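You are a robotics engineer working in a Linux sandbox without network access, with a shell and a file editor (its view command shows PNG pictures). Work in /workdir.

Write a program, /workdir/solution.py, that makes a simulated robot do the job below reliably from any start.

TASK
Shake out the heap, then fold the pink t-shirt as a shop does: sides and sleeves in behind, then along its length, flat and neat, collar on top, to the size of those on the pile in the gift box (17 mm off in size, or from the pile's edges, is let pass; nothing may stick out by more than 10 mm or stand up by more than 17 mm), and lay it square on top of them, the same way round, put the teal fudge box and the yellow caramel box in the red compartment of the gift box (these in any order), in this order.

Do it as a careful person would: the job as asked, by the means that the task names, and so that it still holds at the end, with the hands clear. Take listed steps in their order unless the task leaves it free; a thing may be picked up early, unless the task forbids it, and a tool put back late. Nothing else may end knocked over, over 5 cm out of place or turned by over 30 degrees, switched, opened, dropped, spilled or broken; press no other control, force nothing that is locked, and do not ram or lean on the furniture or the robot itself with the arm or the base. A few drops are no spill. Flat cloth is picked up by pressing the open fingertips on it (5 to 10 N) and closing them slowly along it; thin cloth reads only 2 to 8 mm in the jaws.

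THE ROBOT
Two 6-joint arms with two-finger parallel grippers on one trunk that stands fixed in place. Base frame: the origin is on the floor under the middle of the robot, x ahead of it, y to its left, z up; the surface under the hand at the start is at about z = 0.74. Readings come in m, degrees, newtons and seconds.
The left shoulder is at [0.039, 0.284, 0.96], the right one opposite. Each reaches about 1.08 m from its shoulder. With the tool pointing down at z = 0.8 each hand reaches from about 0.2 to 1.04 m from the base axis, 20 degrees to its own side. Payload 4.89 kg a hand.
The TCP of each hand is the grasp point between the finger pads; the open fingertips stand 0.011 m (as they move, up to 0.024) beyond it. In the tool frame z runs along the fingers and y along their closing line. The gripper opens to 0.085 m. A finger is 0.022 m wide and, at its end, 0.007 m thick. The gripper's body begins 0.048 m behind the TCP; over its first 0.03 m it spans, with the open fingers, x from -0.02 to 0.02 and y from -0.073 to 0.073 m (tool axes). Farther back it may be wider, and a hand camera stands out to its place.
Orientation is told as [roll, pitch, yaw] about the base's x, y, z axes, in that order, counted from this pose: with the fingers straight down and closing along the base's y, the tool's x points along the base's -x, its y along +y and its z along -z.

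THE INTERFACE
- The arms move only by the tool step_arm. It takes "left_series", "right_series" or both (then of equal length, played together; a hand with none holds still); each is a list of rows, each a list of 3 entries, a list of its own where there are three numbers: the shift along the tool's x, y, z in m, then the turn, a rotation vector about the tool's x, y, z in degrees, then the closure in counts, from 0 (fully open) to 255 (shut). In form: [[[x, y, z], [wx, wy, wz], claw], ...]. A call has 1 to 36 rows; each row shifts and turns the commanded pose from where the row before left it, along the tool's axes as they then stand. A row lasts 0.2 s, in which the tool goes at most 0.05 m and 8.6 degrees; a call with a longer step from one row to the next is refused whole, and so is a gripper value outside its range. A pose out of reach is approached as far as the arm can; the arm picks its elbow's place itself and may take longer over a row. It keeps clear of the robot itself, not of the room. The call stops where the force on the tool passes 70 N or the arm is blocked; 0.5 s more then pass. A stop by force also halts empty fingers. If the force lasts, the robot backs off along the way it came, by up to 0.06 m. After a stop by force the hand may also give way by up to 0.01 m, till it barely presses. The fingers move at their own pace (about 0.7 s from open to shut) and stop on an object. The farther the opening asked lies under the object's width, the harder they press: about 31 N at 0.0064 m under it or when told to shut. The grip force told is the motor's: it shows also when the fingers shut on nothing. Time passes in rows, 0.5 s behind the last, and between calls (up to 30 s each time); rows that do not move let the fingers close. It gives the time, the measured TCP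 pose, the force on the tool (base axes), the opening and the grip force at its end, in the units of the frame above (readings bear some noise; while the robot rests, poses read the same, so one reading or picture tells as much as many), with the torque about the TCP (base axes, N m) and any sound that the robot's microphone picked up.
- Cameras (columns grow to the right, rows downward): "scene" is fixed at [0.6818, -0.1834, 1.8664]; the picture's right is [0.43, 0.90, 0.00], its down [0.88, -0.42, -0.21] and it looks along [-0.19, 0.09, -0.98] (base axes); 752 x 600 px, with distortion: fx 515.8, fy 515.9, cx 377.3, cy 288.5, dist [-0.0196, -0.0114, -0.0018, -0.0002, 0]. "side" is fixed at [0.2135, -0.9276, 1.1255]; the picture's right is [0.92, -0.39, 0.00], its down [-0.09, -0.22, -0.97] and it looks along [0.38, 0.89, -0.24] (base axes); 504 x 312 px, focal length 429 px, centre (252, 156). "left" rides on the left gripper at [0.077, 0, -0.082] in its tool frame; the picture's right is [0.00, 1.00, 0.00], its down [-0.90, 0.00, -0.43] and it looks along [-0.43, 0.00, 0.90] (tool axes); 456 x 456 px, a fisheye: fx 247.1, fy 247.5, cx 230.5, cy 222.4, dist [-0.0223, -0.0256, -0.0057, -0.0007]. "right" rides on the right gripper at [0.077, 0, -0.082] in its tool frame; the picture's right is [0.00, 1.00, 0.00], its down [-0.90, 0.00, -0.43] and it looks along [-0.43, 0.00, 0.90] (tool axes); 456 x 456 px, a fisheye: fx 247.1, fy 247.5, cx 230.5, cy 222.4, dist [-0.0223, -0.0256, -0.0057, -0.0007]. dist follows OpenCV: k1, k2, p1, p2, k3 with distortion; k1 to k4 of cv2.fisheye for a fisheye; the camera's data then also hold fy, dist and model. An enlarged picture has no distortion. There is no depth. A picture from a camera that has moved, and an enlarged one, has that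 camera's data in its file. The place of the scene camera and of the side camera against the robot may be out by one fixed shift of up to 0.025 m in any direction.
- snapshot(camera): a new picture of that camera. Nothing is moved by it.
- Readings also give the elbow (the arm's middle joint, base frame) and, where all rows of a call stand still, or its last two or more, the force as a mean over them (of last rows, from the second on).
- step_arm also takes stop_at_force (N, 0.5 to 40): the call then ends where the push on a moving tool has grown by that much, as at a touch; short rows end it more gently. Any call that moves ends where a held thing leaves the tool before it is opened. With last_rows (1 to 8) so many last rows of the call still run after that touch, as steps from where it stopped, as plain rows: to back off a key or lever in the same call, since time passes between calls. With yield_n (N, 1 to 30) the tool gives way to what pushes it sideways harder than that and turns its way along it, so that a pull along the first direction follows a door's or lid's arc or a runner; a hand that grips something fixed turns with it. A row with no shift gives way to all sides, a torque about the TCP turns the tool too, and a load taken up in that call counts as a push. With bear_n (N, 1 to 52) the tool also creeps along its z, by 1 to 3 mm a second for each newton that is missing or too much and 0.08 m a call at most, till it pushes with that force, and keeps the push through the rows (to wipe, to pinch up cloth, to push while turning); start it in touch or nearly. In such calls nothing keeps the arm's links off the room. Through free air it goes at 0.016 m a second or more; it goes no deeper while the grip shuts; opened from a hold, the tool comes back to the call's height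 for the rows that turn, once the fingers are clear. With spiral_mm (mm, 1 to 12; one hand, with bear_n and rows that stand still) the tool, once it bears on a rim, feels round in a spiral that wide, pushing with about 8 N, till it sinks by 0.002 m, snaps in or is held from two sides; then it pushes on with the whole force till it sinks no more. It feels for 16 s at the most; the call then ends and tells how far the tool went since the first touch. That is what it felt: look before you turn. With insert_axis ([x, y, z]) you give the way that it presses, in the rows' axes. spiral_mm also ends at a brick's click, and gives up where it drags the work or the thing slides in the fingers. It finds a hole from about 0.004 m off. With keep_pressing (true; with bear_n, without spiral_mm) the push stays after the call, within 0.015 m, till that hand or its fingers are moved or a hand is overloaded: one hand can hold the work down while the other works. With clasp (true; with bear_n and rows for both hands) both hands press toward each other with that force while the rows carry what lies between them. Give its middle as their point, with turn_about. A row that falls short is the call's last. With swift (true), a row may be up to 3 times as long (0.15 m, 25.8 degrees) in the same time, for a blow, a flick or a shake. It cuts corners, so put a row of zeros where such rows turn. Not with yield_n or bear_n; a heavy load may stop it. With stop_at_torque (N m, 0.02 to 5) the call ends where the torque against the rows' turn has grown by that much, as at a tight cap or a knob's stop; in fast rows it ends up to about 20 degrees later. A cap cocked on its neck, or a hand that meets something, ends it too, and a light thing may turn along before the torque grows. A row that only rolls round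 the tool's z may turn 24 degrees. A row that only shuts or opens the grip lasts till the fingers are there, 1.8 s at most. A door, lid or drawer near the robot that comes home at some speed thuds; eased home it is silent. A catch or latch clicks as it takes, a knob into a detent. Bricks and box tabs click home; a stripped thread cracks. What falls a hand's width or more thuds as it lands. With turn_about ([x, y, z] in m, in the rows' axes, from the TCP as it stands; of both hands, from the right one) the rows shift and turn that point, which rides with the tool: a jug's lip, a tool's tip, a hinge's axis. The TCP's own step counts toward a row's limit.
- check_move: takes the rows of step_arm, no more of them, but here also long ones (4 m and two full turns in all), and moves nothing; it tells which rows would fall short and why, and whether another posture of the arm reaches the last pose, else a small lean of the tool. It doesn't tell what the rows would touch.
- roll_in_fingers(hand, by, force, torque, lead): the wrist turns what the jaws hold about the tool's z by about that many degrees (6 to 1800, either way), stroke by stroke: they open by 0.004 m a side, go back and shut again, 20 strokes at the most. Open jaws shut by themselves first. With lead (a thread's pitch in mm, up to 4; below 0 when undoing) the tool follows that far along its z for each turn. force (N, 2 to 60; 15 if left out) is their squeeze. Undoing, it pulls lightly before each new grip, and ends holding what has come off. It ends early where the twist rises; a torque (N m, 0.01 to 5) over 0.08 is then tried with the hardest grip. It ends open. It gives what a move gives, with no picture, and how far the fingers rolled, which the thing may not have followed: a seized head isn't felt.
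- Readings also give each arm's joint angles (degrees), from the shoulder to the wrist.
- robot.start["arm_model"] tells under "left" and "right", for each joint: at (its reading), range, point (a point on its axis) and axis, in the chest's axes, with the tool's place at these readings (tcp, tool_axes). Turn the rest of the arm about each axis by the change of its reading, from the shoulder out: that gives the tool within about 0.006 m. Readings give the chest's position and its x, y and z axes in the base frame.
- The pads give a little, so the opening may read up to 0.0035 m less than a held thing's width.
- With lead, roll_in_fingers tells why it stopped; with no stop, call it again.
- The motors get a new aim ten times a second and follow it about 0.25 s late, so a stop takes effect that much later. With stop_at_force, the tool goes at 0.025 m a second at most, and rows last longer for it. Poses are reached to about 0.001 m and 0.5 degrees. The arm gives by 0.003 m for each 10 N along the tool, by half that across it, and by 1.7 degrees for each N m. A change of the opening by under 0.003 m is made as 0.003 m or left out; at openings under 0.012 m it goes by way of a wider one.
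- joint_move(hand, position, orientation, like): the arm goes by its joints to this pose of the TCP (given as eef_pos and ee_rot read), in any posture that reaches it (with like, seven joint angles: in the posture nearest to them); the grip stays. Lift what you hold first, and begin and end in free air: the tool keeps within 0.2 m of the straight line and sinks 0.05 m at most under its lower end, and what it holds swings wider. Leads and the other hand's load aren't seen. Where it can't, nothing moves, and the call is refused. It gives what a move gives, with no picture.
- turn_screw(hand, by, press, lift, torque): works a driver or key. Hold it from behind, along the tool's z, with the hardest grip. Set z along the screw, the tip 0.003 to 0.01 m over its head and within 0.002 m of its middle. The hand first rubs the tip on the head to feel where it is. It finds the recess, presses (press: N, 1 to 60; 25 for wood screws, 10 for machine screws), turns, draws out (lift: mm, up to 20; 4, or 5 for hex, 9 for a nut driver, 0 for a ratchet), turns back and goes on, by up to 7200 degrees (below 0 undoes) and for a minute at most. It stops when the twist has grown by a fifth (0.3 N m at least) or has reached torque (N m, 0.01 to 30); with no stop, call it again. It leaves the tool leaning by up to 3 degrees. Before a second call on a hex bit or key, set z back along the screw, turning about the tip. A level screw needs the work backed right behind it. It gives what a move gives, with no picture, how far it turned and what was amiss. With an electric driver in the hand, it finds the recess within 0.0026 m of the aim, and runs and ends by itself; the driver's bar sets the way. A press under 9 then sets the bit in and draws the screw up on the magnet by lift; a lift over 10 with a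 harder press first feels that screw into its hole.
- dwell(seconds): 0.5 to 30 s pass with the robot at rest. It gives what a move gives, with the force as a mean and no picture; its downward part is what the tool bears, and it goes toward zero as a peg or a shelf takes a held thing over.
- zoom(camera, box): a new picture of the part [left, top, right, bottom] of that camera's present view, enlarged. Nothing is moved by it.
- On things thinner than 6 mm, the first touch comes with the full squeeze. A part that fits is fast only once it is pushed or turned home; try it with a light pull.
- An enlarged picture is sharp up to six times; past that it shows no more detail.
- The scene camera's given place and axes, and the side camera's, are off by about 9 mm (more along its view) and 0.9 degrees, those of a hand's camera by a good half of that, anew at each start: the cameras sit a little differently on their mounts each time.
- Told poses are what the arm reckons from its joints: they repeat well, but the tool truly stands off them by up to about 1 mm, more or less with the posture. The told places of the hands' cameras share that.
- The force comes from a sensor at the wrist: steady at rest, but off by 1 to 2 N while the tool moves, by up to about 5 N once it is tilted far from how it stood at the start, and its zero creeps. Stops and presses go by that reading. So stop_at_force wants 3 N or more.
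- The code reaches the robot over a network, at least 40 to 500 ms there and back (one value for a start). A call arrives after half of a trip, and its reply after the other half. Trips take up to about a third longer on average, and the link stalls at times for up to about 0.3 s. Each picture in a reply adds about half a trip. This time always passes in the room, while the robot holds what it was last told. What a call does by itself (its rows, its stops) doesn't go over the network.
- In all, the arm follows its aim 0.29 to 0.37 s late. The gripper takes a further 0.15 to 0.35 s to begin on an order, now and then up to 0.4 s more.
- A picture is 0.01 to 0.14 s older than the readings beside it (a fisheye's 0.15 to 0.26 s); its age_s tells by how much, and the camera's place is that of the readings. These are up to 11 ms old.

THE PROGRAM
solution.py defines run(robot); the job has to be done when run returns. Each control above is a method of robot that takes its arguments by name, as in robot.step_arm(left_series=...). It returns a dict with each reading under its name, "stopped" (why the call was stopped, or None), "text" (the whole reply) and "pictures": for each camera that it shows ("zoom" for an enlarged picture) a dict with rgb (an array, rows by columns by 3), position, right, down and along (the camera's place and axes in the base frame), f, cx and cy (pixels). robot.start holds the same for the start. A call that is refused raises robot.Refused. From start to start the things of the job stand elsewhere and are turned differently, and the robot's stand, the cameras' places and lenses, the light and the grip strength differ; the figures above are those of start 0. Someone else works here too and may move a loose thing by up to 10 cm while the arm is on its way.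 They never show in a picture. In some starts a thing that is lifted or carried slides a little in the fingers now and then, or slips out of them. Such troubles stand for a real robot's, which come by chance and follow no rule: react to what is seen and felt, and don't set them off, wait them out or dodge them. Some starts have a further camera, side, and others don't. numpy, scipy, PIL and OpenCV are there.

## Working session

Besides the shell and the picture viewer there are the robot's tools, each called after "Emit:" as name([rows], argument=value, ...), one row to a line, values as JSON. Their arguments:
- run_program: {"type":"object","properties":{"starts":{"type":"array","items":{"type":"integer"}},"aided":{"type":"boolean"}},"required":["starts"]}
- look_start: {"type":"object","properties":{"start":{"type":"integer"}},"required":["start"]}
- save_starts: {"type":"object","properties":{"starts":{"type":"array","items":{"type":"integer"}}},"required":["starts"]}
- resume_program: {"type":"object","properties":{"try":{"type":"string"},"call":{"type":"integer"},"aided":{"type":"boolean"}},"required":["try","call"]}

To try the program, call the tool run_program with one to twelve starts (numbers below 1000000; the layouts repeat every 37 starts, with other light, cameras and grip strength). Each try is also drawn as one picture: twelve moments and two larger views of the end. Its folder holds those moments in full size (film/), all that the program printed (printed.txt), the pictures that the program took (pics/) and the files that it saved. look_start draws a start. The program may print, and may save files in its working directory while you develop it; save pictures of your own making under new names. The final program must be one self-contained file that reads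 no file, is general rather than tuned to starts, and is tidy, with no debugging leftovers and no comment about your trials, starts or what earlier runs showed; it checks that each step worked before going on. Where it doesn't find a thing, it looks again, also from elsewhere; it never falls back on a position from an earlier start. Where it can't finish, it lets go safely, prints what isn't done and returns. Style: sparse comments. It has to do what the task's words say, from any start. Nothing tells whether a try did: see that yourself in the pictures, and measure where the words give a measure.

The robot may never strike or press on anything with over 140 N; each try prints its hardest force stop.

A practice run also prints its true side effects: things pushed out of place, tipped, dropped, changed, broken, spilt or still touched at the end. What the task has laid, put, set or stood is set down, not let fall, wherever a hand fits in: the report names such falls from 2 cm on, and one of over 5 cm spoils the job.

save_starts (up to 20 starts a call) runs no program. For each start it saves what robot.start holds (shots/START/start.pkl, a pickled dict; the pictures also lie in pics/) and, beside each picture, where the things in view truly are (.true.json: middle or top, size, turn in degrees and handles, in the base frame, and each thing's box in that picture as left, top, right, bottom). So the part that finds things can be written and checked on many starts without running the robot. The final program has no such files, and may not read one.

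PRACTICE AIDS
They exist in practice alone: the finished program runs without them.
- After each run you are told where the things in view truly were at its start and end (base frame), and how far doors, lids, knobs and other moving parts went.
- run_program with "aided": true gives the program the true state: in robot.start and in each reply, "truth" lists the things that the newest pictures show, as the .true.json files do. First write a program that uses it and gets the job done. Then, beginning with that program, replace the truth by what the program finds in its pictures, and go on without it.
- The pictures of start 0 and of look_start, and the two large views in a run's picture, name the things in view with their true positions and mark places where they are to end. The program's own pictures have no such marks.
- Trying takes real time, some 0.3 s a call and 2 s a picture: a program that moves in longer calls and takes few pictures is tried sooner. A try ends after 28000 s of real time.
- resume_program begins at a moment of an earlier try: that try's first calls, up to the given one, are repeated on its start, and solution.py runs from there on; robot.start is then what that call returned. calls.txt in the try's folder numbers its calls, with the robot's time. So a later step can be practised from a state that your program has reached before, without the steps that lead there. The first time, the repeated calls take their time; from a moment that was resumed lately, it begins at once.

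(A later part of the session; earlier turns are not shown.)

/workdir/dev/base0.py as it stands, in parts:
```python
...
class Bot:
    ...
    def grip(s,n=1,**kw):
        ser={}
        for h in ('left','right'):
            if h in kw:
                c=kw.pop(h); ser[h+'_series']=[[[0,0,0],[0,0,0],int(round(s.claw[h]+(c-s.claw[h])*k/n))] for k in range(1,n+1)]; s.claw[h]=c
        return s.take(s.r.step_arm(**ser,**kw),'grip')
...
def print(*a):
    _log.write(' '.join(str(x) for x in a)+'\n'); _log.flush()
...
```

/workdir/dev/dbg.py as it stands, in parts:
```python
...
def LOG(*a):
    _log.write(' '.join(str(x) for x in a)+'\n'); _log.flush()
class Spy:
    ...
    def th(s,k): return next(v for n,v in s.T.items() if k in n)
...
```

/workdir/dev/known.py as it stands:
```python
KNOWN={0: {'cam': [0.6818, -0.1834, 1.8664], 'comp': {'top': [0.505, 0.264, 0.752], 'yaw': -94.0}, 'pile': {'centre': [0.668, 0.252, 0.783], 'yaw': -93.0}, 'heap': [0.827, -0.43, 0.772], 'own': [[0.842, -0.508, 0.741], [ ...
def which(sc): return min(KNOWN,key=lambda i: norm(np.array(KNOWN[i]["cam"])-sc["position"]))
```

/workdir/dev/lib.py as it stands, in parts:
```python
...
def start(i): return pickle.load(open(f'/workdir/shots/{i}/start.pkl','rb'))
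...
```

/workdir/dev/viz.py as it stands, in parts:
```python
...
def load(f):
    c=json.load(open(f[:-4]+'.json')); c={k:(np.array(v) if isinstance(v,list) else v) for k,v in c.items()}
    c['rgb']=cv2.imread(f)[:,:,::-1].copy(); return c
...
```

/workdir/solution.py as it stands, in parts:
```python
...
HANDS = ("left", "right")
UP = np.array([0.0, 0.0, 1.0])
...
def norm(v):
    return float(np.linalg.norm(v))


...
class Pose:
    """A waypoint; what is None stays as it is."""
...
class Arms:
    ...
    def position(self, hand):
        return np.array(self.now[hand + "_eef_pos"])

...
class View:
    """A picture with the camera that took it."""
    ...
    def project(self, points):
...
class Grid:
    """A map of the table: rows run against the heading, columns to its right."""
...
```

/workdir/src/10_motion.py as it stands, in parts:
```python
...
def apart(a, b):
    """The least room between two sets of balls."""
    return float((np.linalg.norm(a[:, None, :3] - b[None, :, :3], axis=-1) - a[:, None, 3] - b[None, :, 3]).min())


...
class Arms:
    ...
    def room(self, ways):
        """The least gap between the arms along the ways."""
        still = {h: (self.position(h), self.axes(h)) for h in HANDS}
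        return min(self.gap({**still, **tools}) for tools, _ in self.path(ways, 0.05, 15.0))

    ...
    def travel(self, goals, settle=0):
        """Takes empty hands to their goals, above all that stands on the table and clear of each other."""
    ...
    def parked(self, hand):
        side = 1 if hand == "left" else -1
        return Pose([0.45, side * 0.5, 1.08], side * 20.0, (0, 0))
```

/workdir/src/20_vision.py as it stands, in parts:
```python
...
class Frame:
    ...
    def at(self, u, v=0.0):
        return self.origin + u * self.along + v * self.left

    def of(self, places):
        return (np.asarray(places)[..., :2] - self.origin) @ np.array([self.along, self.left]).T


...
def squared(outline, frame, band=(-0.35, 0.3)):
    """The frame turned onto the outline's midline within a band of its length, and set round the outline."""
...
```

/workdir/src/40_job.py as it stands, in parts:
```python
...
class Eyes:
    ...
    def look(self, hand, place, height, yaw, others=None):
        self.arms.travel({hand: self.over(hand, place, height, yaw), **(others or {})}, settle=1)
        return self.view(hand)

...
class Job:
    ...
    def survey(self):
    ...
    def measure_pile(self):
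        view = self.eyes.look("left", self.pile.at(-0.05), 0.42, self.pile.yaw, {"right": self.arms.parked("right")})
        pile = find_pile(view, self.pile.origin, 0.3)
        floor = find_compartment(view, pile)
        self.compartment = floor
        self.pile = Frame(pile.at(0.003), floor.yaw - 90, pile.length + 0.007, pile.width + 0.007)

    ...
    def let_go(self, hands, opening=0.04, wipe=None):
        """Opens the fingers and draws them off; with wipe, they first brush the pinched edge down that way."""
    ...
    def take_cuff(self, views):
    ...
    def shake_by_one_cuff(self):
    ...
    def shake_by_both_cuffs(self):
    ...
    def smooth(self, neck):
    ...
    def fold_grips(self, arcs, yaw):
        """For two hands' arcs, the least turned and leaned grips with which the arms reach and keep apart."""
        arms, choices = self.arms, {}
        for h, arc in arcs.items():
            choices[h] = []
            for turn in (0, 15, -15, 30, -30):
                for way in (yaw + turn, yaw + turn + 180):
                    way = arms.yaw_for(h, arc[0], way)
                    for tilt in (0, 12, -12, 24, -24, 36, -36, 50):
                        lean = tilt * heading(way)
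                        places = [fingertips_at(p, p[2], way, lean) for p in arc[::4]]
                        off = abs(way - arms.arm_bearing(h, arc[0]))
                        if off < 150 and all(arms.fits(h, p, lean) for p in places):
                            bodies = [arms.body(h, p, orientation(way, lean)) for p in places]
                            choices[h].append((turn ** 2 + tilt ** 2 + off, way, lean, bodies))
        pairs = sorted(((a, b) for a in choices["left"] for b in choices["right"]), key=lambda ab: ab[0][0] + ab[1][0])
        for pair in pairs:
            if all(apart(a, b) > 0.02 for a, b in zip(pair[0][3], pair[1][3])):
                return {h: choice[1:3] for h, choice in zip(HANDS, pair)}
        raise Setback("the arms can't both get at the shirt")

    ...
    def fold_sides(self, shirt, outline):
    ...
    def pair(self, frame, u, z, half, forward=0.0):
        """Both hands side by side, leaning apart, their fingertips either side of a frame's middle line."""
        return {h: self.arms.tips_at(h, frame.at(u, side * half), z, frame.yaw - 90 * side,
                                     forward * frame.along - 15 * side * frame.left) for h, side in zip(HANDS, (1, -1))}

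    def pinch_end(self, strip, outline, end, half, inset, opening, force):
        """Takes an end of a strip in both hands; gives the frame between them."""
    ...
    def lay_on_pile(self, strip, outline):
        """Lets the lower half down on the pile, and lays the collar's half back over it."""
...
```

```bash
cd /workdir && cat > dev/v1.py <<'E'
import pickle, traceback
class Dev(Job):
    def __init__(s,robot):
        super().__init__(robot); s.robot=robot; s.k=0; s.views={}
        A=s.arms; _go=A.go
        def go(ways,**kw):
            g=A.room({h:w if isinstance(w,list) else [w] for h,w in ways.items()})
            if g<0.02: LOG('  gap',round(g,3))
            return _go(ways,**kw)
        A.go=go
        _view=s.eyes.view
        def view(h):
            v=_view(h); s.last=v; s.views[robot.n]=dict(v.__dict__); pickle.dump(s.views,open('views.pkl','wb')); return v
        s.eyes.view=view
    def extra(s,p,half,cams=('side',)):
        for name in cams:
            c=s.robot.start['pictures'].get(name)
            if not c: continue
            v=View(c); u=v.project(p); r=half*c['f']/norm(p-v.position); H,Wd=v.rgb.shape[:2]; ry=r*(0.6 if name=='side' else 0.9)
            box=[int(x) for x in (max(0,u[0]-r),max(0,u[1]-ry),min(Wd,u[0]+r),min(H,u[1]+ry))]
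            if box[2]-box[0]>30 and box[3]-box[1]>30:
                cv2.imwrite(f'{name}_{s.robot.n:03d}.png',s.robot.zoom(camera=name,box=box)['pictures']['zoom']['rgb'][:,:,::-1])
    def plan(s,c,half,z,yaw):
        cv2.imwrite(f'plan_{s.robot.n:03d}.png',s.last.plan(Grid(c,half,0.001,yaw),z)[:,:,::-1])
    def see_shirt(s,u,z=TABLE+0.005):
        o=super().see_shirt(u,z); s.plan(s.bench.at(u),0.3,z,s.bench.yaw); s.extra(s.at(u,0,0),0.3)
        q=s.bench.of(o); LOG('SEEN',q.min(0).round(3),q.max(0).round(3)); return o
    def fold_grips(s,arcs,yaw):
        g=super().fold_grips(arcs,yaw); LOG('GRIPS',g); return g
    watch=None
    def carry(s,stages,**o):
        super().carry(stages,**o)
        if s.watch: s.extra(s.arms.position('left')-0.12*UP,0.25,s.watch)
    def final(s):
        P=s.pile
        for du,dv,h in ((-0.04,0,0.42),(-0.04,0.09,0.42),(-0.04,-0.09,0.42),(0.03,0,0.36)):
            s.eyes.look('left',P.at(du,dv),h,P.yaw,{'right':s.arms.parked('right')})
            if dv==0 and du<0: s.plan(P.origin,0.2,PILE_TOP+0.02,P.yaw)
        s.extra(np.append(P.origin,0.8),0.2,('side','scene'))
        s.arms.travel({'left':s.arms.parked('left'),'right':Pose(np.append(P.at(-0.02,-0.27),0.86),P.yaw+90,40*P.left,0)},1)
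        cv2.imwrite('low.png',s.eyes.view('right').rgb[:,:,::-1]); LOG(s.robot.th('pink'))
    def flip(s,strip,outline):
        half=0.072; grip=s.pinch_end(strip,outline,-1,half,0.016,0.04,10.0); half+=0.001
        D=s.pile.length-0.035; fold=D
        s.carry([s.pair(grip,fold-(D-0.025*min(1,2*t))*np.cos(np.pi*t),TABLE+0.008+0.02*t+0.75*(D-0.025)*np.sin(np.pi*t),half) for t in np.linspace(0,1,11)[1:]],step=0.04)
        s.let_go(HANDS,0.035,0.04*strip.along)
        o=s.see_shirt(s.bench.of(grip.at(0.3))[0],TABLE+0.015); b=squared(o,strip); LOG('BUNDLE',b.__dict__); return b,o
    def carry_far(s,b,o):
        half=0.065; P=s.pile; g=s.pinch_end(b,o,1,half,0.026,0.06,10.0); half+=0.001; H=b.length-0.05
        s.carry([s.pair(g,-0.03,TABLE+0.07,half),s.pair(g,-0.15,TABLE+0.22,half),s.pair(g,-0.17,PILE_TOP+H+0.04,half)])
        s.carry([s.pair(P,-0.125,PILE_TOP+H+0.04,half)]+[s.pair(P,-0.125,PILE_TOP+H+0.02,half)]*3,step=0.035)
        s.carry([s.pair(P,u,PILE_TOP+z,half) for u,z in ((-0.11,H),(-0.06,H-0.025),(0.045,0.05),(0.07,0.015))],step=0.03)
        s.let_go(HANDS,0.045,0.05*P.along)
    def carry_near(s,b,o):
        half=0.06; P=s.pile; g=s.pinch_end(b,o,-1,half,0.018,0.05,10.0); half+=0.001; H=b.length-0.04
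        s.carry([s.pair(g,0.03,TABLE+0.07,half),s.pair(g,0.13,TABLE+0.22,half),s.pair(g,0.14,PILE_TOP+H+0.04,half)])
        s.carry([s.pair(P,0.125,PILE_TOP+H+0.04,half)]+[s.pair(P,0.125,PILE_TOP+H+0.02,half)]*3,step=0.035)
        s.carry([s.pair(P,u,PILE_TOP+z,half) for u,z in ((0.11,H),(0.06,H-0.025),(-0.06,0.05),(-0.085,0.012))],step=0.03)
        s.let_go(HANDS,0.045,-0.04*P.along)

def run(robot):
    robot=Spy(robot); J=Dev(robot); idx=which(robot.start['pictures']['scene']); K=KNOWN[idx]
    V={1:dict(),7:dict(fold_wipe=0,hem_wipe=0,laying=((0.36,0.45),(0.35,0.38),(0.09,0.13),(0.01,0.12),(0,0.035))),
       5:dict(fold_opening=0.03,fold_in=0.011),9:dict(end='far'),19:dict(end='near',fold_opening=0.03,fold_in=0.011,fold_wipe=0),
       18:dict(fold_wipe=0.04,laying=((0.36,0.45),(0.35,0.38),(0.09,0.13),(0.01,0.12),(0,0.035)))}[idx]
    J.end=None; J.__dict__.update(V); LOG('VAR',V)
    try:
        views=J.survey(); LOG('OFFSET',J.eyes.offset,'bench',J.bench.__dict__)
        J.measure_pile(); LOG('PILE',J.pile.__dict__,K['pile'])
        J.take_cuff(views); J.shake_by_one_cuff(); end=J.shake_by_both_cuffs()
        shirt,o=J.smooth(end); LOG('SHIRT',shirt.__dict__)
        strip,o=J.fold_sides(shirt,o); LOG('STRIP',strip.__dict__); J.watch=('side','scene')
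        if J.end:
            b,o=J.flip(strip,o); getattr(J,'carry_'+J.end)(b,o)
        else: J.lay_on_pile(strip,o)
        J.final()
    except Exception:
        LOG(traceback.format_exc())
        if getattr(robot.r,'fake',0): raise
E
cat > dev/fake.py <<'E'
"""Kinematic stand-in for the robot with painted pictures: checks rows and catches crashes before a real try."""
import pickle,json,numpy as np,sys,cv2,os
from scipy.spatial.transform import Rotation as Rot
D=np.diag([-1.,1.,-1.])
class Fake:
    fake=1
    class Refused(Exception): pass
    def __init__(s,i):
        s.start=pickle.load(open(f'/workdir/shots/{i}/start.pkl','rb'))
        s.start['truth']=json.load(open(f'/workdir/shots/{i}/pics/000_scene.true.json'))['things']
        s.o=dict(s.start); s.t=0; s.V=pickle.load(open(f'/workdir/views/{i}.pkl','rb'))
    def step_arm(s,**kw):
        o=dict(s.o); o['text']=''; k=3 if kw.get('swift') else 1
        for h in ('left','right'):
            rows=kw.get(h+'_series')
            if not rows: continue
            assert len(rows)<=36; n=len(rows)
            p=np.array(o[h+'_eef_pos']); R=Rot.from_euler('xyz',o[h+'_ee_rot'],degrees=True).as_matrix()@D
            for d,w,c in rows:
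                assert np.linalg.norm(d)<=0.05*k and np.linalg.norm(w)<=8.6*k,(d,w); assert 0<=c<=255
                p=p+R@d; R=R@Rot.from_rotvec(w,degrees=True).as_matrix()
            o[h+'_eef_pos']=p.round(4).tolist(); o[h+'_ee_rot']=Rot.from_matrix(R@D).as_euler('xyz',degrees=True).round(1).tolist()
            o[h+'_opening']=max(0.004,round(0.0852*(1-c/255),4))
        s.t+=n*0.2+1+2.5*('bear_n' in kw); o['time']=round(s.t,1); s.o=o; return o
    def snapshot(s,camera): return {'text':'','pictures':{camera:s.V.get('wide_'+camera) or s.start['pictures'][camera]}}
    def zoom(s,camera,box): return {'text':'','pictures':{'zoom':s.start['pictures'][camera]}}
    def dwell(s,seconds): return s.o
    def check_move(s,**k): return {'text':''}
def poly(pts):
    pts=np.array(pts,float); return np.vstack([np.linspace(a,b,int(np.linalg.norm(b-a)/0.001)+1) for a,b in zip(pts,np.roll(pts,-1,0))])
def sym(h): return poly(h+[(u,-v) for u,v in h[::-1]])
FLAT=sym([(0,0.155),(-0.245,0.155),(-0.25,0.2),(-0.315,0.245),(-0.375,0.13),(-0.425,0.055),(-0.41,0.001)])
STRIP=sym([(0,0.092),(-0.395,0.092),(-0.425,0.055),(-0.41,0.001)])
if __name__=='__main__':
    os.makedirs('/tmp/fk',exist_ok=True); os.chdir('/tmp/fk')
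    for i in sys.argv[1:]:
        g={}; exec(open('/workdir/solution.py').read(),g); Job=g['Job']; st={'n':0,'hem':0.3}
        real=g['find_cloth']
        def find_cloth(view,around,half,cell=0.001,z=0.745):
            J=st.get('J'); who=sys._getframe(1).f_code.co_name
            if who=='shake_by_one_cuff':
                p=J.bench.of(J.arms.position('right')); q=poly([p,p+(0.1,0.3),p+(0.09,0.47),p+(-0.05,0.25)])
            elif who=='see_shirt':
                st['n']+=1; q=(FLAT if st['n']<4 else STRIP)+(st['hem'],0)
                if st['n']>4: q=STRIP*(0.52,1)+(st['hem']+0.03,0)
            else: return real(view,around,half,cell,z)
            return J.bench.origin+q@np.array([J.bench.along,J.bench.left])
        g['find_cloth']=find_cloth
        init,draw=Job.__init__,Job.draw_hem
        def i2(s,r): init(s,r); st['J']=s
        def d2(s,o,u): draw(s,o,u); st['hem']=u
        Job.__init__,Job.draw_hem=i2,d2
        F=Fake(int(i)); g['run'](F); print(i,'time',round(F.t),[l.strip() for l in open('log.txt') if 'gap' in l or 'GRIPS' in l])
E
cat > build.sh <<'E'
#!/bin/bash
cd /workdir
if [ -n "$1" ]; then cat src/*.py dev/dbg.py dev/known.py "$@" > solution.py; else cat src/*.py > solution.py; fi
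E
chmod +x build.sh; ./build.sh dev/v1.py; python3 dev/fake.py 1 7 5 9 19 18 | sed 's/np.float64//g; s/array//g' | cut -c1-600
```

```text
1 time 146 ["GRIPS {'left': ((-0.13759469985965112), ([ 0., -0.])), 'right': ((-0.13759469985964756), ([ 0., -0.]))}", "GRIPS {'left': ((-0.13759469985963335), ([ 0., -0.])), 'right': ((-0.1375946998596369), ([ 0., -0.]))}", 'gap -0.001', 'gap 0.017', 'gap 0.005']
7 time 144 ["GRIPS {'left': ((-0.3885574340819957), ([ 0., -0.])), 'right': ((-0.38855743408200993), ([ 0., -0.]))}", 'gap 0.008', "GRIPS {'left': ((-0.38855743408200283), ([ 0., -0.])), 'right': ((-0.3885574340820135), ([ 0., -0.]))}", 'gap -0.004', 'gap 0.017']
5 time 145 ["GRIPS {'left': ((-0.19923400878905895), ([ 0., -0.])), 'right': ((-0.1992340087890483), ([ 0., -0.]))}", 'gap 0.008', "GRIPS {'left': ((-0.19923400878902697), ([ 0., -0.])), 'right': ((-0.19923400878903408), ([ 0., -0.]))}", 'gap -0.006', 'gap 0.009', 'gap 0.004']
9 time 158 ["GRIPS {'left': ((-0.526115417480483), ([ 0., -0.])), 'right': ((-0.526115417480483), ([ 0., -0.]))}", 'gap 0.013', "GRIPS {'left': ((-0.5261154174804972), ([ 0., -0.])), 'right': ((-0.5261154174804812), ([ 0., -0.]))}", 'gap -0.013', 'gap 0.015', 'gap 0.002']
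19 time 160 ["GRIPS {'left': ((0.848152160644517), ([0., 0.])), 'right': ((0.848152160644517), ([0., 0.]))}", "GRIPS {'left': ((0.8481521606445099), ([0., 0.])), 'right': ((0.8481521606445028), ([0., 0.]))}", 'gap -0.003', 'gap 0.016', 'gap 0.014']
18 time 144 ["GRIPS {'left': ((-0.19766998291017757), ([ 0., -0.])), 'right': ((-0.19766998291017046), ([ 0., -0.]))}", 'gap 0.011', "GRIPS {'left': ((-0.19766998291018467), ([ 0., -0.])), 'right': ((-0.1976699829101669), ([ 0., -0.]))}", 'gap -0.011', 'gap 0.019', 'gap 0.009']
```

```bash
cd /workdir && python3 dev/fake.py 9 >/dev/null; grep -n -B1 -A3 gap /tmp/fk/log.txt | cut -c1-170
```

```text
96-GRIPS {'left': (np.float64(-0.526115417480483), array([ 0., -0.])), 'right': (np.float64(-0.526115417480483), array([ 0., -0.]))}
97:  gap 0.013
98-[42] step_arm n=6 {'swift': True} wall 3 t=75.7
99-     left [0.7775, -0.0127, 0.8449] [0.0, 0.0, -0.5] [0.0, 0.0, 0.0] 0.0401 0.0
100-     right [0.4853, 0.074, 0.8449] [0.0, 0.0, -0.5] [0.0, 0.0, 0.0] 0.0401 0.0
--
122-GRIPS {'left': (np.float64(-0.5261154174804972), array([ 0., -0.])), 'right': (np.float64(-0.5261154174804812), array([ 0., -0.]))}
123:  gap -0.013
124-[51] step_arm n=11 {'swift': True} wall 3 t=93.6
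125-     left [0.4811, -0.376, 0.8449] [0.0, 0.0, -0.5] [0.0, 0.0, 0.0] 0.0401 0.0
126-     right [0.7749, -0.2947, 0.8449] [0.0, 0.0, -0.5] [0.0, 0.0, 0.0] 0.0401 0.0
127:  gap 0.015
128-[52] step_arm n=4 {} wall 3 t=95.4
129-     left [0.4811, -0.376, 0.7649] [0.0, 0.0, -0.5] [0.0, 0.0, 0.0] 0.0401 0.0
130-     right [0.7749, -0.2947, 0.7649] [0.0, 0.0, -0.5] [0.0, 0.0, 0.0] 0.0401 0.0
--
133-     right [0.7749, -0.2947, 0.7649] [0.0, 0.0, -0.5] [0.0, 0.0, 0.0] 0.004 0.0
134:  gap 0.002
135-[54] step_arm n=16 {} wall 3 t=103.3
136-     left [0.4847, 0.0099, 0.7839] [0.0, 0.0, -0.5] [0.0, 0.0, 0.0] 0.004 0.0
137-     right [0.7769, -0.0768, 0.7719] [0.0, 0.0, -0.5] [0.0, 0.0, 0.0] 0.004 0.0
```

```bash
cd /workdir && python3 - <<'E'
s=open('src/40_job.py').read()
s=s.replace("""for p in arc[::4]]
""","""for p in (arc[0], arc[0] + 0.08 * UP, arc[4], arc[8] + 0.08 * UP)]
""").replace("apart(a, b) > 0.02 for","apart(a, b) > 0.025 for")
open('src/40_job.py','w').write(s)
E
./build.sh dev/v1.py; python3 dev/fake.py 1 7 5 9 19 18 | sed 's/np.float64//g; s/array//g' | sed -E 's/([0-9]\.[0-9]{3})[0-9]+/\1/g'| cut -c1-600
```

```text
1 time 145 ["GRIPS {'left': ((-0.137), ([ 0., -0.])), 'right': ((-0.137), ([ 0., -0.]))}", "GRIPS {'left': ((-0.137), ([11.999 , -0.028])), 'right': ((-0.137), ([ 0., -0.]))}", 'gap 0.007']
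7 time 144 ["GRIPS {'left': ((-0.388), ([ 0., -0.])), 'right': ((-0.388), ([ 0., -0.]))}", 'gap 0.008', "GRIPS {'left': ((-0.388), ([11.999, -0.081])), 'right': ((-0.388), ([ 0., -0.]))}", 'gap 0.016']
5 time 145 ["GRIPS {'left': ((-0.199), ([ 0., -0.])), 'right': ((-0.199), ([ 0., -0.]))}", 'gap 0.008', "GRIPS {'left': ((-0.199), ([11.999, -0.041])), 'right': ((-0.199), ([ 0., -0.]))}", 'gap 0.006']
9 time 158 ["GRIPS {'left': ((-0.526), ([ 0., -0.])), 'right': ((-0.526), ([ 0., -0.]))}", 'gap 0.013', "GRIPS {'left': ((-0.526), ([11.999 , -0.110])), 'right': ((-0.526), ([ 0., -0.]))}", 'gap 0.01']
19 time 159 ["GRIPS {'left': ((0.848), ([0., 0.])), 'right': ((0.848), ([0., 0.]))}", "GRIPS {'left': ((0.848), ([11.998,  0.177])), 'right': ((0.848), ([0., 0.]))}", 'gap 0.013']
18 time 144 ["GRIPS {'left': ((-0.197), ([ 0., -0.])), 'right': ((-0.197), ([ 0., -0.]))}", 'gap 0.011', "GRIPS {'left': ((-0.197), ([11.999, -0.041])), 'right': ((-0.197), ([ 0., -0.]))}", 'gap 0.011']
```

Emit:
run_program(starts=[1,7,5,9,19,18], aided=true)

```text
start 1: the program crashed; ended at 86 s after 45 calls; force stops 0; side effects: none; picture: runs/014_start1/film.png
truly, at the start (base frame, m): pink t-shirt middle [0.726, -0.335, 0.772], its own corners (two of the hem, then the upper outer ends) [[0.715, -0.414, 0.741], [0.722, -0.341, 0.741], [0.833, -0.307, 0.741], [0.64, -0.373, 0.741]], the middle of its top edge [0.766, -0.258, 0.745], 21% lying open; teal fudge box middle [0.318, 0.33, 0.76], turned -87.0 degrees; red compartment of the gift box top [0.399, 0.274, 0.752], turned -87.0 degrees; yellow caramel box middle [0.324, 0.21, 0.76], turned -87.0 degrees; folded white t-shirt middle [0.562, 0.281, 0.783], turned -87.0 degrees; folded red t-shirt middle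 [0.571, 0.285, 0.762], turned -87.0 degrees; brown gift box middle [0.535, 0.281, 0.762], turned -87.0 degrees; present board middle [0.503, 0.279, 0.744], turned -87.0 degrees
truly, at the end (base frame, m): pink t-shirt middle [0.674, -0.146, 0.748], its own corners (two of the hem, then the upper outer ends) [[0.706, -0.12, 0.754], [0.454, 0.0, 0.748], [0.788, 0.036, 0.741], [0.804, -0.232, 0.76]], the middle of its top edge [0.833, -0.182, 0.742], 59% lying open; teal fudge box middle [0.318, 0.33, 0.76], turned -87.0 degrees; red compartment of the gift box top [0.399, 0.274, 0.752], turned -87.0 degrees; yellow caramel box middle [0.324, 0.21, 0.76], turned -87.0 degrees; folded white t-shirt middle [0.562, 0.281, 0.783], turned -87.0 degrees; brown gift box middle [0.535, 0.281, 0.762], turned -87.0 degrees; folded red t-shirt middle [0.571, 0.285, 0.762], turned -87.0 degrees; present board middle [0.503, 0.279, 0.744], turned -87.0 degrees
Traceback (most recent call last):
  File "solution.py", line 916, in run
    strip,o=J.fold_sides(shirt,o); LOG('STRIP',strip.__dict__); J.watch=('side','scene')
            ~~~~~~~~~~~~^^^^^^^^^
  File "solution.py", line 769, in fold_sides
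    self.fold_side(shirt, outline, 1, width / 2 - 0.003)
    ~~~~~~~~~~~~~~^^^^^^^^^^^^^^^^^^^^^^^^^^^^^^^^^^^^^^
  File "solution.py", line 761, in fold_side
    grips = self.fold_grips(arcs, shirt.yaw)
  File "solution.py", line 873, in fold_grips
    g=super().fold_grips(arcs,yaw); LOG('GRIPS',g); return g
  File "solution.py", line 744, in fold_grips
    raise Setback("the arms can't both get at the shirt")
<run_path>.Setback: the arms can't both get at the shirt

start 7: the program crashed; ended at 56 s after 32 calls; force stops 0; side effects: gift tee on the floor; picture: runs/014_start7/film.png
truly, at the start (base frame, m): pink t-shirt middle [0.742, -0.312, 0.772], its own corners (two of the hem, then the upper outer ends) [[0.726, -0.389, 0.741], [0.737, -0.317, 0.741], [0.85, -0.29, 0.741], [0.653, -0.345, 0.741]], the middle of its top edge [0.785, -0.237, 0.745], 21% lying open; teal fudge box middle [0.383, 0.39, 0.76], turned -93.0 degrees; red compartment of the gift box top [0.459, 0.327, 0.752], turned -93.0 degrees; yellow caramel box middle [0.378, 0.27, 0.76], turned -93.0 degrees; folded white t-shirt middle [0.622, 0.318, 0.783], turned -92.0 degrees; folded red t-shirt middle [0.628, 0.317, 0.762], turned -93.0 degrees; brown gift box middle [0.595, 0.321, 0.762], turned -93.0 degrees; present board middle [0.562, 0.322, 0.744], turned -93.0 degrees
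truly, at the end (base frame, m): pink t-shirt middle [0.297, 0.103, 0.017], its own corners (two of the hem, then the upper outer ends) [[0.285, 0.327, 0.002], [0.231, 0.189, 0.001], [0.258, -0.102, 0.007], [0.351, 0.286, 0.019]], the middle of its top edge [0.336, 0.068, 0.04], 32% lying open; teal fudge box middle [0.383, 0.39, 0.76], turned -93.0 degrees; red compartment of the gift box top [0.459, 0.327, 0.752], turned -93.0 degrees; yellow caramel box middle [0.378, 0.27, 0.76], turned -93.0 degrees; folded white t-shirt middle [0.622, 0.318, 0.783], turned -92.0 degrees; brown gift box middle [0.595, 0.321, 0.762], turned -93.0 degrees; folded red t-shirt middle [0.628, 0.317, 0.762], turned -93.0 degrees; present board middle [0.562, 0.322, 0.744], turned -93.0 degrees
Traceback (most recent call last):
  File "solution.py", line 915, in run
    shirt,o=J.smooth(end); LOG('SHIRT',shirt.__dict__)
            ~~~~~~~~^^^^^
  File "solution.py", line 713, in smooth
    outline = self.see_shirt(neck + 0.15)
  File "solution.py", line 871, in see_shirt
    q=s.bench.of(o); LOG('SEEN',q.min(0).round(3),q.max(0).round(3)); return o
  File "solution.py", line 400, in of
    return (np.asarray(places)[..., :2] - self.origin) @ np.array([self.along, self.left]).T
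            ~~~~~~~~~~~~~~~~~~^^^^^^^^^
IndexError: too many indices for array: array is 0-dimensional, but 1 were indexed

start 5: the program crashed; ended at 116 s after 57 calls; force stops 0; side effects: gift tee is still touched; picture: runs/014_start5/film.png
truly, at the start (base frame, m): pink t-shirt middle [0.696, -0.32, 0.772], its own corners (two of the hem, then the upper outer ends) [[0.73, -0.391, 0.741], [0.695, -0.327, 0.741], [0.769, -0.237, 0.741], [0.646, -0.399, 0.741]], the middle of its top edge [0.686, -0.234, 0.745], 21% lying open; teal fudge box middle [0.335, 0.329, 0.76], turned -97.0 degrees; red compartment of the gift box top [0.406, 0.26, 0.752], turned -97.0 degrees; yellow caramel box middle [0.32, 0.254, 0.76], turned -177.0 degrees; folded white t-shirt middle [0.567, 0.239, 0.783], turned -97.0 degrees; folded red t-shirt middle [0.573, 0.233, 0.762], turned -98.0 degrees; brown gift box middle [0.541, 0.243, 0.762], turned -97.0 degrees; present board middle [0.508, 0.247, 0.744], turned -97.0 degrees
truly, at the end (base frame, m): pink t-shirt middle [0.874, -0.143, 0.746], its own corners (two of the hem, then the upper outer ends) [[1.061, 0.014, 0.742], [1.043, -0.307, 0.745], [0.79, -0.377, 0.753], [0.775, 0.098, 0.749]], the middle of its top edge [0.873, -0.141, 0.747], 69% lying open; teal fudge box middle [0.335, 0.329, 0.76], turned -97.0 degrees; red compartment of the gift box top [0.406, 0.26, 0.752], turned -97.0 degrees; yellow caramel box middle [0.32, 0.254, 0.76], turned -177.0 degrees
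Traceback (most recent call last):
  File "solution.py", line 915, in run
    shirt,o=J.smooth(end); LOG('SHIRT',shirt.__dict__)
            ~~~~~~~~^^^^^
  File "solution.py", line 722, in smooth
    self.draw_hem(outline, hem + 2 * missing + 0.01)
    ~~~~~~~~~~~~~^^^^^^^^^^^^^^^^^^^^^^^^^^^^^^^^^^^
  File "solution.py", line 701, in draw_hem
    self.pinch({h: (hem.at(-0.015, side * half), hem.yaw - 90, (0, 0)) for h, side in zip(HANDS, (1, -1))})
    ~~~~~~~~~~^^^^^^^^^^^^^^^^^^^^^^^^^^^^^^^^^^^^^^^^^^^^^^^^^^^^^^^^^^^^^^^^^^^^^^^^^^^^^^^^^^^^^^^^^^^^^
  File "solution.py", line 627, in pinch
    raise Setback("the fingers closed on nothing")
<run_path>.Setback: the fingers closed on nothing

start 9: the program crashed; ended at 74 s after 36 calls; force stops 0; side effects: gift tee on the floor; picture: runs/014_start9/film.png
truly, at the start (base frame, m): pink t-shirt middle [0.735, -0.347, 0.772], its own corners (two of the hem, then the upper outer ends) [[0.708, -0.422, 0.741], [0.729, -0.352, 0.741], [0.845, -0.339, 0.741], [0.642, -0.368, 0.741]], the middle of its top edge [0.788, -0.278, 0.745], 21% lying open; teal fudge box middle [0.382, 0.319, 0.76], turned -93.0 degrees; red compartment of the gift box top [0.457, 0.255, 0.752], turned -93.0 degrees; yellow caramel box middle [0.364, 0.178, 0.76], turned 16.0 degrees; folded white t-shirt middle [0.62, 0.245, 0.783], turned -93.0 degrees; folded red t-shirt middle [0.626, 0.243, 0.762], turned -93.0 degrees; brown gift box middle [0.593, 0.247, 0.762], turned -93.0 degrees; present board middle [0.561, 0.249, 0.744], turned -93.0 degrees
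truly, at the end (base frame, m): pink t-shirt middle [0.327, -0.162, 0.013], its own corners (two of the hem, then the upper outer ends) [[0.174, -0.097, 0.057], [0.193, -0.339, 0.013], [0.418, -0.35, 0.008], [0.325, 0.057, 0.001]], the middle of its top edge [0.405, -0.115, 0.002], 56% lying open; teal fudge box middle [0.382, 0.319, 0.76], turned -93.0 degrees; red compartment of the gift box top [0.457, 0.255, 0.752], turned -93.0 degrees; yellow caramel box middle [0.364, 0.178, 0.76], turned 16.0 degrees; folded white t-shirt middle [0.62, 0.245, 0.783], turned -93.0 degrees; brown gift box middle [0.593, 0.247, 0.762], turned -93.0 degrees; folded red t-shirt middle [0.626, 0.243, 0.762], turned -93.0 degrees; present board middle [0.561, 0.249, 0.744], turned -93.0 degrees
Traceback (most recent call last):
  File "solution.py", line 915, in run
    shirt,o=J.smooth(end); LOG('SHIRT',shirt.__dict__)
            ~~~~~~~~^^^^^
  File "solution.py", line 713, in smooth
    outline = self.see_shirt(neck + 0.15)
  File "solution.py", line 871, in see_shirt
    q=s.bench.of(o); LOG('SEEN',q.min(0).round(3),q.max(0).round(3)); return o
  File "solution.py", line 400, in of
    return (np.asarray(places)[..., :2] - self.origin) @ np.array([self.along, self.left]).T
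            ~~~~~~~~~~~~~~~~~~^^^^^^^^^
IndexError: too many indices for array: array is 0-dimensional, but 1 were indexed

start 19: the program crashed; ended at 96 s after 54 calls; force stops 1, the hardest at 70 N; side effects: gift tee is still touched; picture: runs/014_start19/film.png
truly, at the start (base frame, m): pink t-shirt middle [0.718, -0.335, 0.772], its own corners (two of the hem, then the upper outer ends) [[0.749, -0.408, 0.741], [0.717, -0.343, 0.741], [0.794, -0.256, 0.741], [0.664, -0.413, 0.741]], the middle of its top edge [0.711, -0.249, 0.745], 21% lying open; teal fudge box middle [0.331, 0.388, 0.76], turned -96.0 degrees; red compartment of the gift box top [0.403, 0.321, 0.752], turned -96.0 degrees; yellow caramel box middle [0.318, 0.269, 0.76], turned -96.0 degrees; folded white t-shirt middle [0.565, 0.303, 0.783], turned -95.0 degrees; folded red t-shirt middle [0.57, 0.298, 0.762], turned -96.0 degrees; brown gift box middle [0.538, 0.307, 0.762], turned -96.0 degrees; present board middle [0.505, 0.31, 0.744], turned -96.0 degrees
truly, at the end (base frame, m): pink t-shirt middle [1.003, -0.053, 0.747], its own corners (two of the hem, then the upper outer ends) [[1.079, -0.252, 0.764], [1.091, -0.244, 0.749], [1.071, 0.094, 0.766], [1.099, 0.08, 0.783]], the middle of its top edge [0.892, 0.116, 0.742], 52% lying open; teal fudge box middle [0.331, 0.388, 0.76], turned -96.0 degrees; red compartment of the gift box top [0.403, 0.321, 0.752], turned -96.0 degrees; yellow caramel box middle [0.318, 0.269, 0.76], turned -96.0 degrees
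Traceback (most recent call last):
  File "solution.py", line 915, in run
    shirt,o=J.smooth(end); LOG('SHIRT',shirt.__dict__)
            ~~~~~~~~^^^^^
  File "solution.py", line 716, in smooth
    outline = self.see_shirt(neck + 0.3)
  File "solution.py", line 871, in see_shirt
    q=s.bench.of(o); LOG('SEEN',q.min(0).round(3),q.max(0).round(3)); return o
  File "solution.py", line 400, in of
    return (np.asarray(places)[..., :2] - self.origin) @ np.array([self.along, self.left]).T
            ~~~~~~~~~~~~~~~~~~^^^^^^^^^
IndexError: too many indices for array: array is 0-dimensional, but 1 were indexed

start 18: the program crashed; ended at 68 s after 36 calls; force stops 0; side effects: gift tee on the floor; picture: runs/014_start18/film.png
truly, at the start (base frame, m): pink t-shirt middle [0.756, -0.368, 0.772], its own corners (two of the hem, then the upper outer ends) [[0.774, -0.445, 0.741], [0.754, -0.375, 0.741], [0.845, -0.302, 0.741], [0.69, -0.435, 0.741]], the middle of its top edge [0.764, -0.281, 0.745], 20% lying open; teal fudge box middle [0.376, 0.347, 0.76], turned -94.0 degrees; red compartment of the gift box top [0.45, 0.282, 0.752], turned -94.0 degrees; yellow caramel box middle [0.367, 0.228, 0.76], turned -94.0 degrees; folded white t-shirt middle [0.612, 0.269, 0.783], turned -94.0 degrees; folded red t-shirt middle [0.618, 0.266, 0.762], turned -95.0 degrees; brown gift box middle [0.585, 0.272, 0.762], turned -94.0 degrees; present board middle [0.553, 0.274, 0.744], turned -94.0 degrees
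truly, at the end (base frame, m): pink t-shirt middle [0.35, -0.051, 0.012], its own corners (two of the hem, then the upper outer ends) [[0.242, 0.012, 0.007], [0.407, 0.147, 0.002], [0.309, 0.122, 0.012], [0.27, -0.209, 0.012]], the middle of its top edge [0.251, -0.117, 0.002], 43% lying open; teal fudge box middle [0.376, 0.347, 0.76], turned -94.0 degrees; red compartment of the gift box top [0.45, 0.282, 0.752], turned -94.0 degrees; yellow caramel box middle [0.367, 0.228, 0.76], turned -94.0 degrees; folded white t-shirt middle [0.612, 0.269, 0.783], turned -94.0 degrees; brown gift box middle [0.585, 0.272, 0.762], turned -94.0 degrees; folded red t-shirt middle [0.618, 0.266, 0.762], turned -95.0 degrees; present board middle [0.553, 0.274, 0.744], turned -94.0 degrees
Traceback (most recent call last):
  File "solution.py", line 915, in run
    shirt,o=J.smooth(end); LOG('SHIRT',shirt.__dict__)
            ~~~~~~~~^^^^^
  File "solution.py", line 713, in smooth
    outline = self.see_shirt(neck + 0.15)
  File "solution.py", line 871, in see_shirt
    q=s.bench.of(o); LOG('SEEN',q.min(0).round(3),q.max(0).round(3)); return o
  File "solution.py", line 400, in of
    return (np.asarray(places)[..., :2] - self.origin) @ np.array([self.along, self.left]).T
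            ~~~~~~~~~~~~~~~~~~^^^^^^^^^
IndexError: too many indices for array: array is 0-dimensional, but 1 were indexed
```

```bash
cd /workdir; for i in 7 9; do echo == $i; grep -v "^    T" runs/014_start$i/log.txt | cut -c1-170 | sed -n '/OFFSET/,$p' | head -75; done
```

```text
== 7
OFFSET {'left': array([ 4.41109560e-03, -6.22832229e-03, -1.53976909e-05]), 'right': array([ 3.10617421e-03,  2.36677771e-03, -6.71184340e-06])} bench {'origin': array([ 
[10] step_arm n=9 {'swift': True} wall 21 t=11.5
     left [0.6426, 0.3154, 1.0777] [-0.1, 0.3, -3.3] [-0.7, 0.2, -0.2] 0.0853 0.1
     right [0.4496, -0.4996, 1.0803] [-0.1, 0.1, -19.9] [0.1, 0.3, -0.4] 0.0853 0.1
[11] snapshot n=0 {'camera': 'left'} wall 23 t=None
PILE {'origin': array([0.61622252, 0.31606667]), 'yaw': np.float64(-3.07745361328125), 'length': np.float64(0.21795958749263333), 'width': np.float64(0.18114302672496574)
[12] step_arm n=8 {'swift': True} wall 26 t=14.7
     left [0.4495, 0.4998, 1.079] [-0.1, 0.0, 20.1] [-0.3, 0.1, 0.0] 0.0853 0.1
     right [0.8846, -0.2553, 0.9587] [-0.1, -0.1, 33.9] [0.0, -0.1, -0.4] 0.0853 0.0
[13] snapshot n=0 {'camera': 'right'} wall 27 t=None
[14] step_arm n=3 {'swift': True} wall 30 t=16.8
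     right [0.8403, -0.2957, 0.9051] [0.1, 0.0, 36.1] [0.3, 0.1, -0.4] 0.0399 0.0
[15] step_arm n=5 {} wall 37 t=18.5
     right [0.8415, -0.2958, 0.7668] [0.2, 0.0, 36.1] [-1.1, -0.4, 4.1] 0.0403 0.3
[16] step_arm n=1 {'bear_n': 7.0} wall 49 t=20.1
     right [0.8415, -0.2954, 0.7682] [0.2, -0.1, 36.1] [0.3, 0.3, 6.6] 0.0027 24.2
[17] step_arm n=20 {'swift': True} wall 104 t=24.9
     right [0.6177, -0.052, 1.3574] [8.5, 5.2, -89.7] [-0.3, 0.1, -1.0] 0.0027 23.8
[18] step_arm n=20 {} wall 156 t=29.6
     right [0.5587, -0.3908, 0.7902] [8.8, 5.5, -89.5] [0.0, 0.6, -0.1] 0.0027 23.4
[19] step_arm n=8 {'swift': True} wall 195 t=31.9
     left [0.6262, 0.056, 1.057] [0.1, -0.1, -0.2] [-0.4, 0.2, -0.1] 0.0853 0.0
[20] snapshot n=0 {'camera': 'left'} wall 200 t=None
[21] step_arm n=9 {'swift': True} wall 232 t=34.7
     left [0.6427, 0.0548, 0.845] [0.1, 0.3, -126.0] [-0.1, 0.3, 0.2] 0.0403 0.0
[22] step_arm n=4 {} wall 246 t=36.2
     left [0.6423, 0.0545, 0.7657] [0.0, -0.4, -125.9] [-0.6, 0.4, 0.8] 0.0407 0.1
[23] step_arm n=1 {'bear_n': 7.0} wall 300 t=39.1
     left [0.6431, 0.0537, 0.7659] [0.3, -0.2, -126.0] [0.7, -1.0, 7.8] 0.004 23.8
[24] step_arm n=9 {'swift': True} wall 343 t=41.5
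     left [0.5281, 0.1216, 1.2091] [-0.3, -0.1, -90.3] [0.2, -0.3, -0.6] 0.004 23.6
     right [0.526, -0.2866, 1.2091] [-0.1, -0.1, -90.4] [0.0, 0.3, -0.9] 0.0027 24.2
[25] step_arm n=2 {'stop_at_force': 3} wall 379 t=44.3
     left [0.5269, 0.1651, 1.2103] [-0.2, 0.2, -90.0] [-0.4, -2.2, -0.5] 0.004 23.6
     right [0.5239, -0.3304, 1.2102] [-0.1, 0.0, -90.4] [0.4, 2.8, -0.9] 0.0027 23.9
     > stopped in row 2 (left hand): the force on the tool changed by as much as was asked; the commanded pose now lies on the row's line, as far along as the tool got
[26] step_arm n=5 {'swift': True} wall 409 t=46.2
     left [0.5265, 0.1589, 1.2297] [-0.2, 0.2, -90.5] [-0.5, -1.1, -0.4] 0.004 23.2
     right [0.5245, -0.3246, 1.2295] [0.0, -0.1, -90.3] [0.1, 0.9, -1.1] 0.0027 23.4
[27] step_arm n=17 {} wall 463 t=50.5
     left [0.2781, 0.159, 0.7752] [0.2, -0.2, -90.2] [0.1, -1.6, -0.2] 0.004 23.7
     right [0.274, -0.3239, 0.7753] [-12.1, -5.5, -89.8] [0.7, 1.6, -0.6] 0.0027 23.5
[28] step_arm n=1 {} wall 490 t=51.9
     left [0.2779, 0.159, 0.7752] [0.2, -0.2, -90.2] [-0.3, -0.1, -0.1] 0.0399 0.0
     right [0.274, -0.3238, 0.7754] [-12.1, -5.6, -89.8] [0.7, 0.4, -0.4] 0.0399 0.0
[29] step_arm n=3 {} wall 500 t=53.3
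     left [0.2784, 0.1591, 0.85] [0.3, -0.3, -90.2] [-0.2, 0.0, -0.4] 0.0399 0.0
     right [0.2807, -0.3213, 0.8497] [-12.0, -5.5, -89.8] [0.5, 0.0, -0.8] 0.0399 0.0
[30] step_arm n=8 {'swift': True} wall 505 t=55.6
     left [0.5177, 0.3366, 1.0395] [0.3, 0.2, -0.5] [0.2, -0.2, -0.4] 0.0399 0.0
     right [0.4568, -0.0824, 1.1583] [0.0, 0.0, -0.3] [0.3, 0.0, -0.5] 0.0853 0.0
[31] snapshot n=0 {'camera': 'right'} wall 508 t=None
[32] zoom n=0 {'camera': 'side', 'box': [62, 143, 342, 311]} wall 509 t=None
Traceback (most recent call last):
  File "solution.py", line 915, in run
    shirt,o=J.smooth(end); LOG('SHIRT',shirt.__dict__)
            ~~~~~~~~^^^^^
  File "solution.py", line 713, in smooth
    outline = self.see_shirt(neck + 0.15)
  File "solution.py", line 871, in see_shirt
    q=s.bench.of(o); LOG('SEEN',q.min(0).round(3),q.max(0).round(3)); return o
  File "solution.py", line 400, in of
    return (np.asarray(places)[..., :2] - self.origin) @ np.array([self.along, self.left]).T
            ~~~~~~~~~~~~~~~~~~^^^^^^^^^
IndexError: too many indices for array: array is 0-dimensional, but 1 were indexed

== 9
OFFSET {'left': array([-3.78310005e-03, -4.26469874e-03,  2.23301145e-05]), 'right': array([-3.07785729e-03,  4.33321328e-03, -7.56289156e-06])} bench {'origin': array([ 
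[10] step_arm n=9 {'swift': True} wall 23 t=14.1
     left [0.6346, 0.249, 1.078] [-0.1, 0.0, -2.6] [-0.3, -0.2, -0.1] 0.0852 0.0
     right [0.4493, -0.5, 1.0794] [0.3, 0.3, -20.1] [0.9, 0.1, -0.2] 0.0852 0.1
[11] snapshot n=0 {'camera': 'left'} wall 25 t=None
PILE {'origin': array([0.61694595, 0.24564542]), 'yaw': np.float64(-2.6290817260742188), 'length': np.float64(0.22397607021349267), 'width': np.float64(0.1863376118088672
[12] step_arm n=8 {'swift': True} wall 30 t=17.7
     left [0.4494, 0.4999, 1.0802] [0.3, 0.0, 20.0] [0.0, -0.2, -0.4] 0.0852 0.0
     right [0.8932, -0.3074, 0.9581] [0.0, 0.1, 26.9] [-0.2, 0.2, -0.1] 0.0852 0.1
[13] snapshot n=0 {'camera': 'right'} wall 32 t=None
[14] step_arm n=13 {'swift': True} wall 38 t=21.9
     left [0.4508, 0.5007, 1.0801] [-0.2, -0.1, 20.0] [-0.2, 0.2, 0.2] 0.0852 0.0
     right [0.6377, -0.4568, 0.9579] [0.4, -0.1, -153.9] [0.2, 0.2, 0.0] 0.0852 0.0
[15] snapshot n=0 {'camera': 'right'} wall 39 t=None
[16] step_arm n=19 {'swift': True} wall 45 t=27.3
     left [0.4491, 0.4998, 1.08] [-0.2, -0.1, 20.0] [0.1, -0.2, -0.2] 0.0852 0.0
     right [0.5731, -0.3327, 0.9582] [-0.3, -0.2, 148.4] [0.1, -0.4, -0.5] 0.0852 0.0
[17] snapshot n=0 {'camera': 'right'} wall 47 t=None
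[18] step_arm n=9 {'swift': True} wall 51 t=30.6
     right [0.844, -0.3407, 0.9049] [-0.2, -0.2, 18.8] [0.4, 0.3, -0.2] 0.0396 0.0
[19] step_arm n=5 {} wall 61 t=32.5
     right [0.8434, -0.3417, 0.7661] [0.1, 0.1, 19.4] [-0.6, -0.7, 3.3] 0.04 0.8
[20] step_arm n=1 {'bear_n': 7.0} wall 82 t=34.2
     right [0.8439, -0.3415, 0.7679] [0.1, 0.0, 19.3] [-1.1, -0.3, 6.6] 0.0028 42.3
[21] step_arm n=18 {'swift': True} wall 144 t=39.5
     right [0.6201, -0.1214, 1.3594] [4.1, 2.1, -90.3] [-0.1, 0.0, -0.2] 0.0028 43.1
[22] step_arm n=20 {} wall 224 t=44.5
     right [0.554, -0.459, 0.7884] [4.2, 2.3, -90.4] [0.6, 0.9, -0.4] 0.0028 42.8
[23] step_arm n=8 {'swift': True} wall 250 t=47.0
     left [0.6263, -0.0136, 1.0557] [0.3, 0.4, -0.7] [-0.1, -0.5, -0.2] 0.0852 0.0
[24] snapshot n=0 {'camera': 'left'} wall 257 t=None
[25] step_arm n=9 {'swift': True} wall 295 t=50.5
     left [0.6704, -0.0097, 0.845] [0.2, -0.3, -129.5] [-0.2, -0.2, 0.2] 0.04 0.0
[26] step_arm n=4 {} wall 317 t=52.2
     left [0.6697, -0.0099, 0.7651] [-0.2, 0.0, -130.0] [-0.4, 0.1, 2.6] 0.04 0.2
[27] step_arm n=1 {'bear_n': 7.0} wall 344 t=54.2
     left [0.6704, -0.0104, 0.7665] [0.2, -0.1, -130.0] [-0.2, -1.2, 7.8] 0.0028 43.0
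[28] step_arm n=9 {'swift': True} wall 385 t=57.2
     left [0.5243, 0.0499, 1.2097] [-0.2, 0.3, -90.2] [0.3, -0.1, -0.3] 0.0024 42.4
     right [0.5225, -0.3572, 1.2098] [0.1, 0.0, -90.9] [0.2, 0.1, 0.0] 0.0028 43.1
[29] step_arm n=2 {'stop_at_force': 3} wall 423 t=60.6
     left [0.5258, 0.1026, 1.2094] [0.2, 0.2, -90.4] [-0.1, -2.6, 0.1] 0.0024 42.1
     right [0.5214, -0.4065, 1.2101] [-0.3, -0.1, -90.3] [0.2, 2.6, 0.5] 0.0028 42.7
     > stopped in row 2 (left hand): the force on the tool changed by as much as was asked; the commanded pose now lies on the row's line, as far along as the tool got
[30] step_arm n=5 {'swift': True} wall 447 t=62.6
     left [0.5259, 0.0966, 1.2302] [-0.2, -0.1, -90.5] [0.1, -1.7, -0.4] 0.0024 42.5
     right [0.5205, -0.4003, 1.2291] [0.1, 0.2, -90.8] [-0.3, 1.4, -0.5] 0.0028 43.1
[31] step_arm n=19 {} wall 497 t=67.5
     left [0.276, 0.1015, 0.7693] [0.1, 0.2, -90.7] [0.3, -1.5, 0.3] 0.0024 42.5
     right [0.2708, -0.3994, 0.7705] [-18.7, -2.3, -90.1] [1.2, 1.2, -1.1] 0.0028 43.2
[32] step_arm n=1 {} wall 516 t=69.1
     left [0.2761, 0.1015, 0.7694] [0.2, 0.2, -90.7] [0.4, 0.1, 0.2] 0.0404 0.0
     right [0.271, -0.3994, 0.7707] [-18.7, -2.3, -90.1] [1.2, 0.0, -1.1] 0.0396 0.1
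[33] step_arm n=3 {} wall 533 t=70.6
     left [0.2762, 0.1012, 0.8444] [0.2, 0.1, -90.7] [0.3, -0.2, 0.0] 0.0404 0.0
     right [0.2806, -0.3982, 0.8441] [-18.5, -2.4, -90.1] [0.3, -1.0, -0.3] 0.0396 0.1
[34] step_arm n=8 {'swift': True} wall 555 t=73.2
     left [0.5182, 0.269, 1.0399] [0.1, 0.0, -0.6] [-0.2, 0.2, 0.2] 0.0404 0.1
     right [0.4562, -0.1524, 1.159] [0.3, 0.3, -0.7] [0.0, -0.2, -0.5] 0.0848 0.0
[35] snapshot n=0 {'camera': 'right'} wall 559 t=None
[36] zoom n=0 {'camera': 'side', 'box': [74, 158, 367, 312]} wall 568 t=None
Traceback (most recent call last):
  File "solution.py", line 915, in run
    shirt,o=J.smooth(end); LOG('SHIRT',shirt.__dict__)
            ~~~~~~~~^^^^^
  File "solution.py", line 713, in smooth
    outline = self.see_shirt(neck + 0.15)
  File "solution.py", line 871, in see_shirt
    q=s.bench.of(o); LOG('SEEN',q.min(0).round(3),q.max(0).round(3)); return o
  File "solution.py", line 400, in of
    return (np.asarray(places)[..., :2] - self.origin) @ np.array([self.along, self.left]).T
            ~~~~~~~~~~~~~~~~~~^^^^^^^^^
IndexError: too many indices for array: array is 0-dimensional, but 1 were indexed
```

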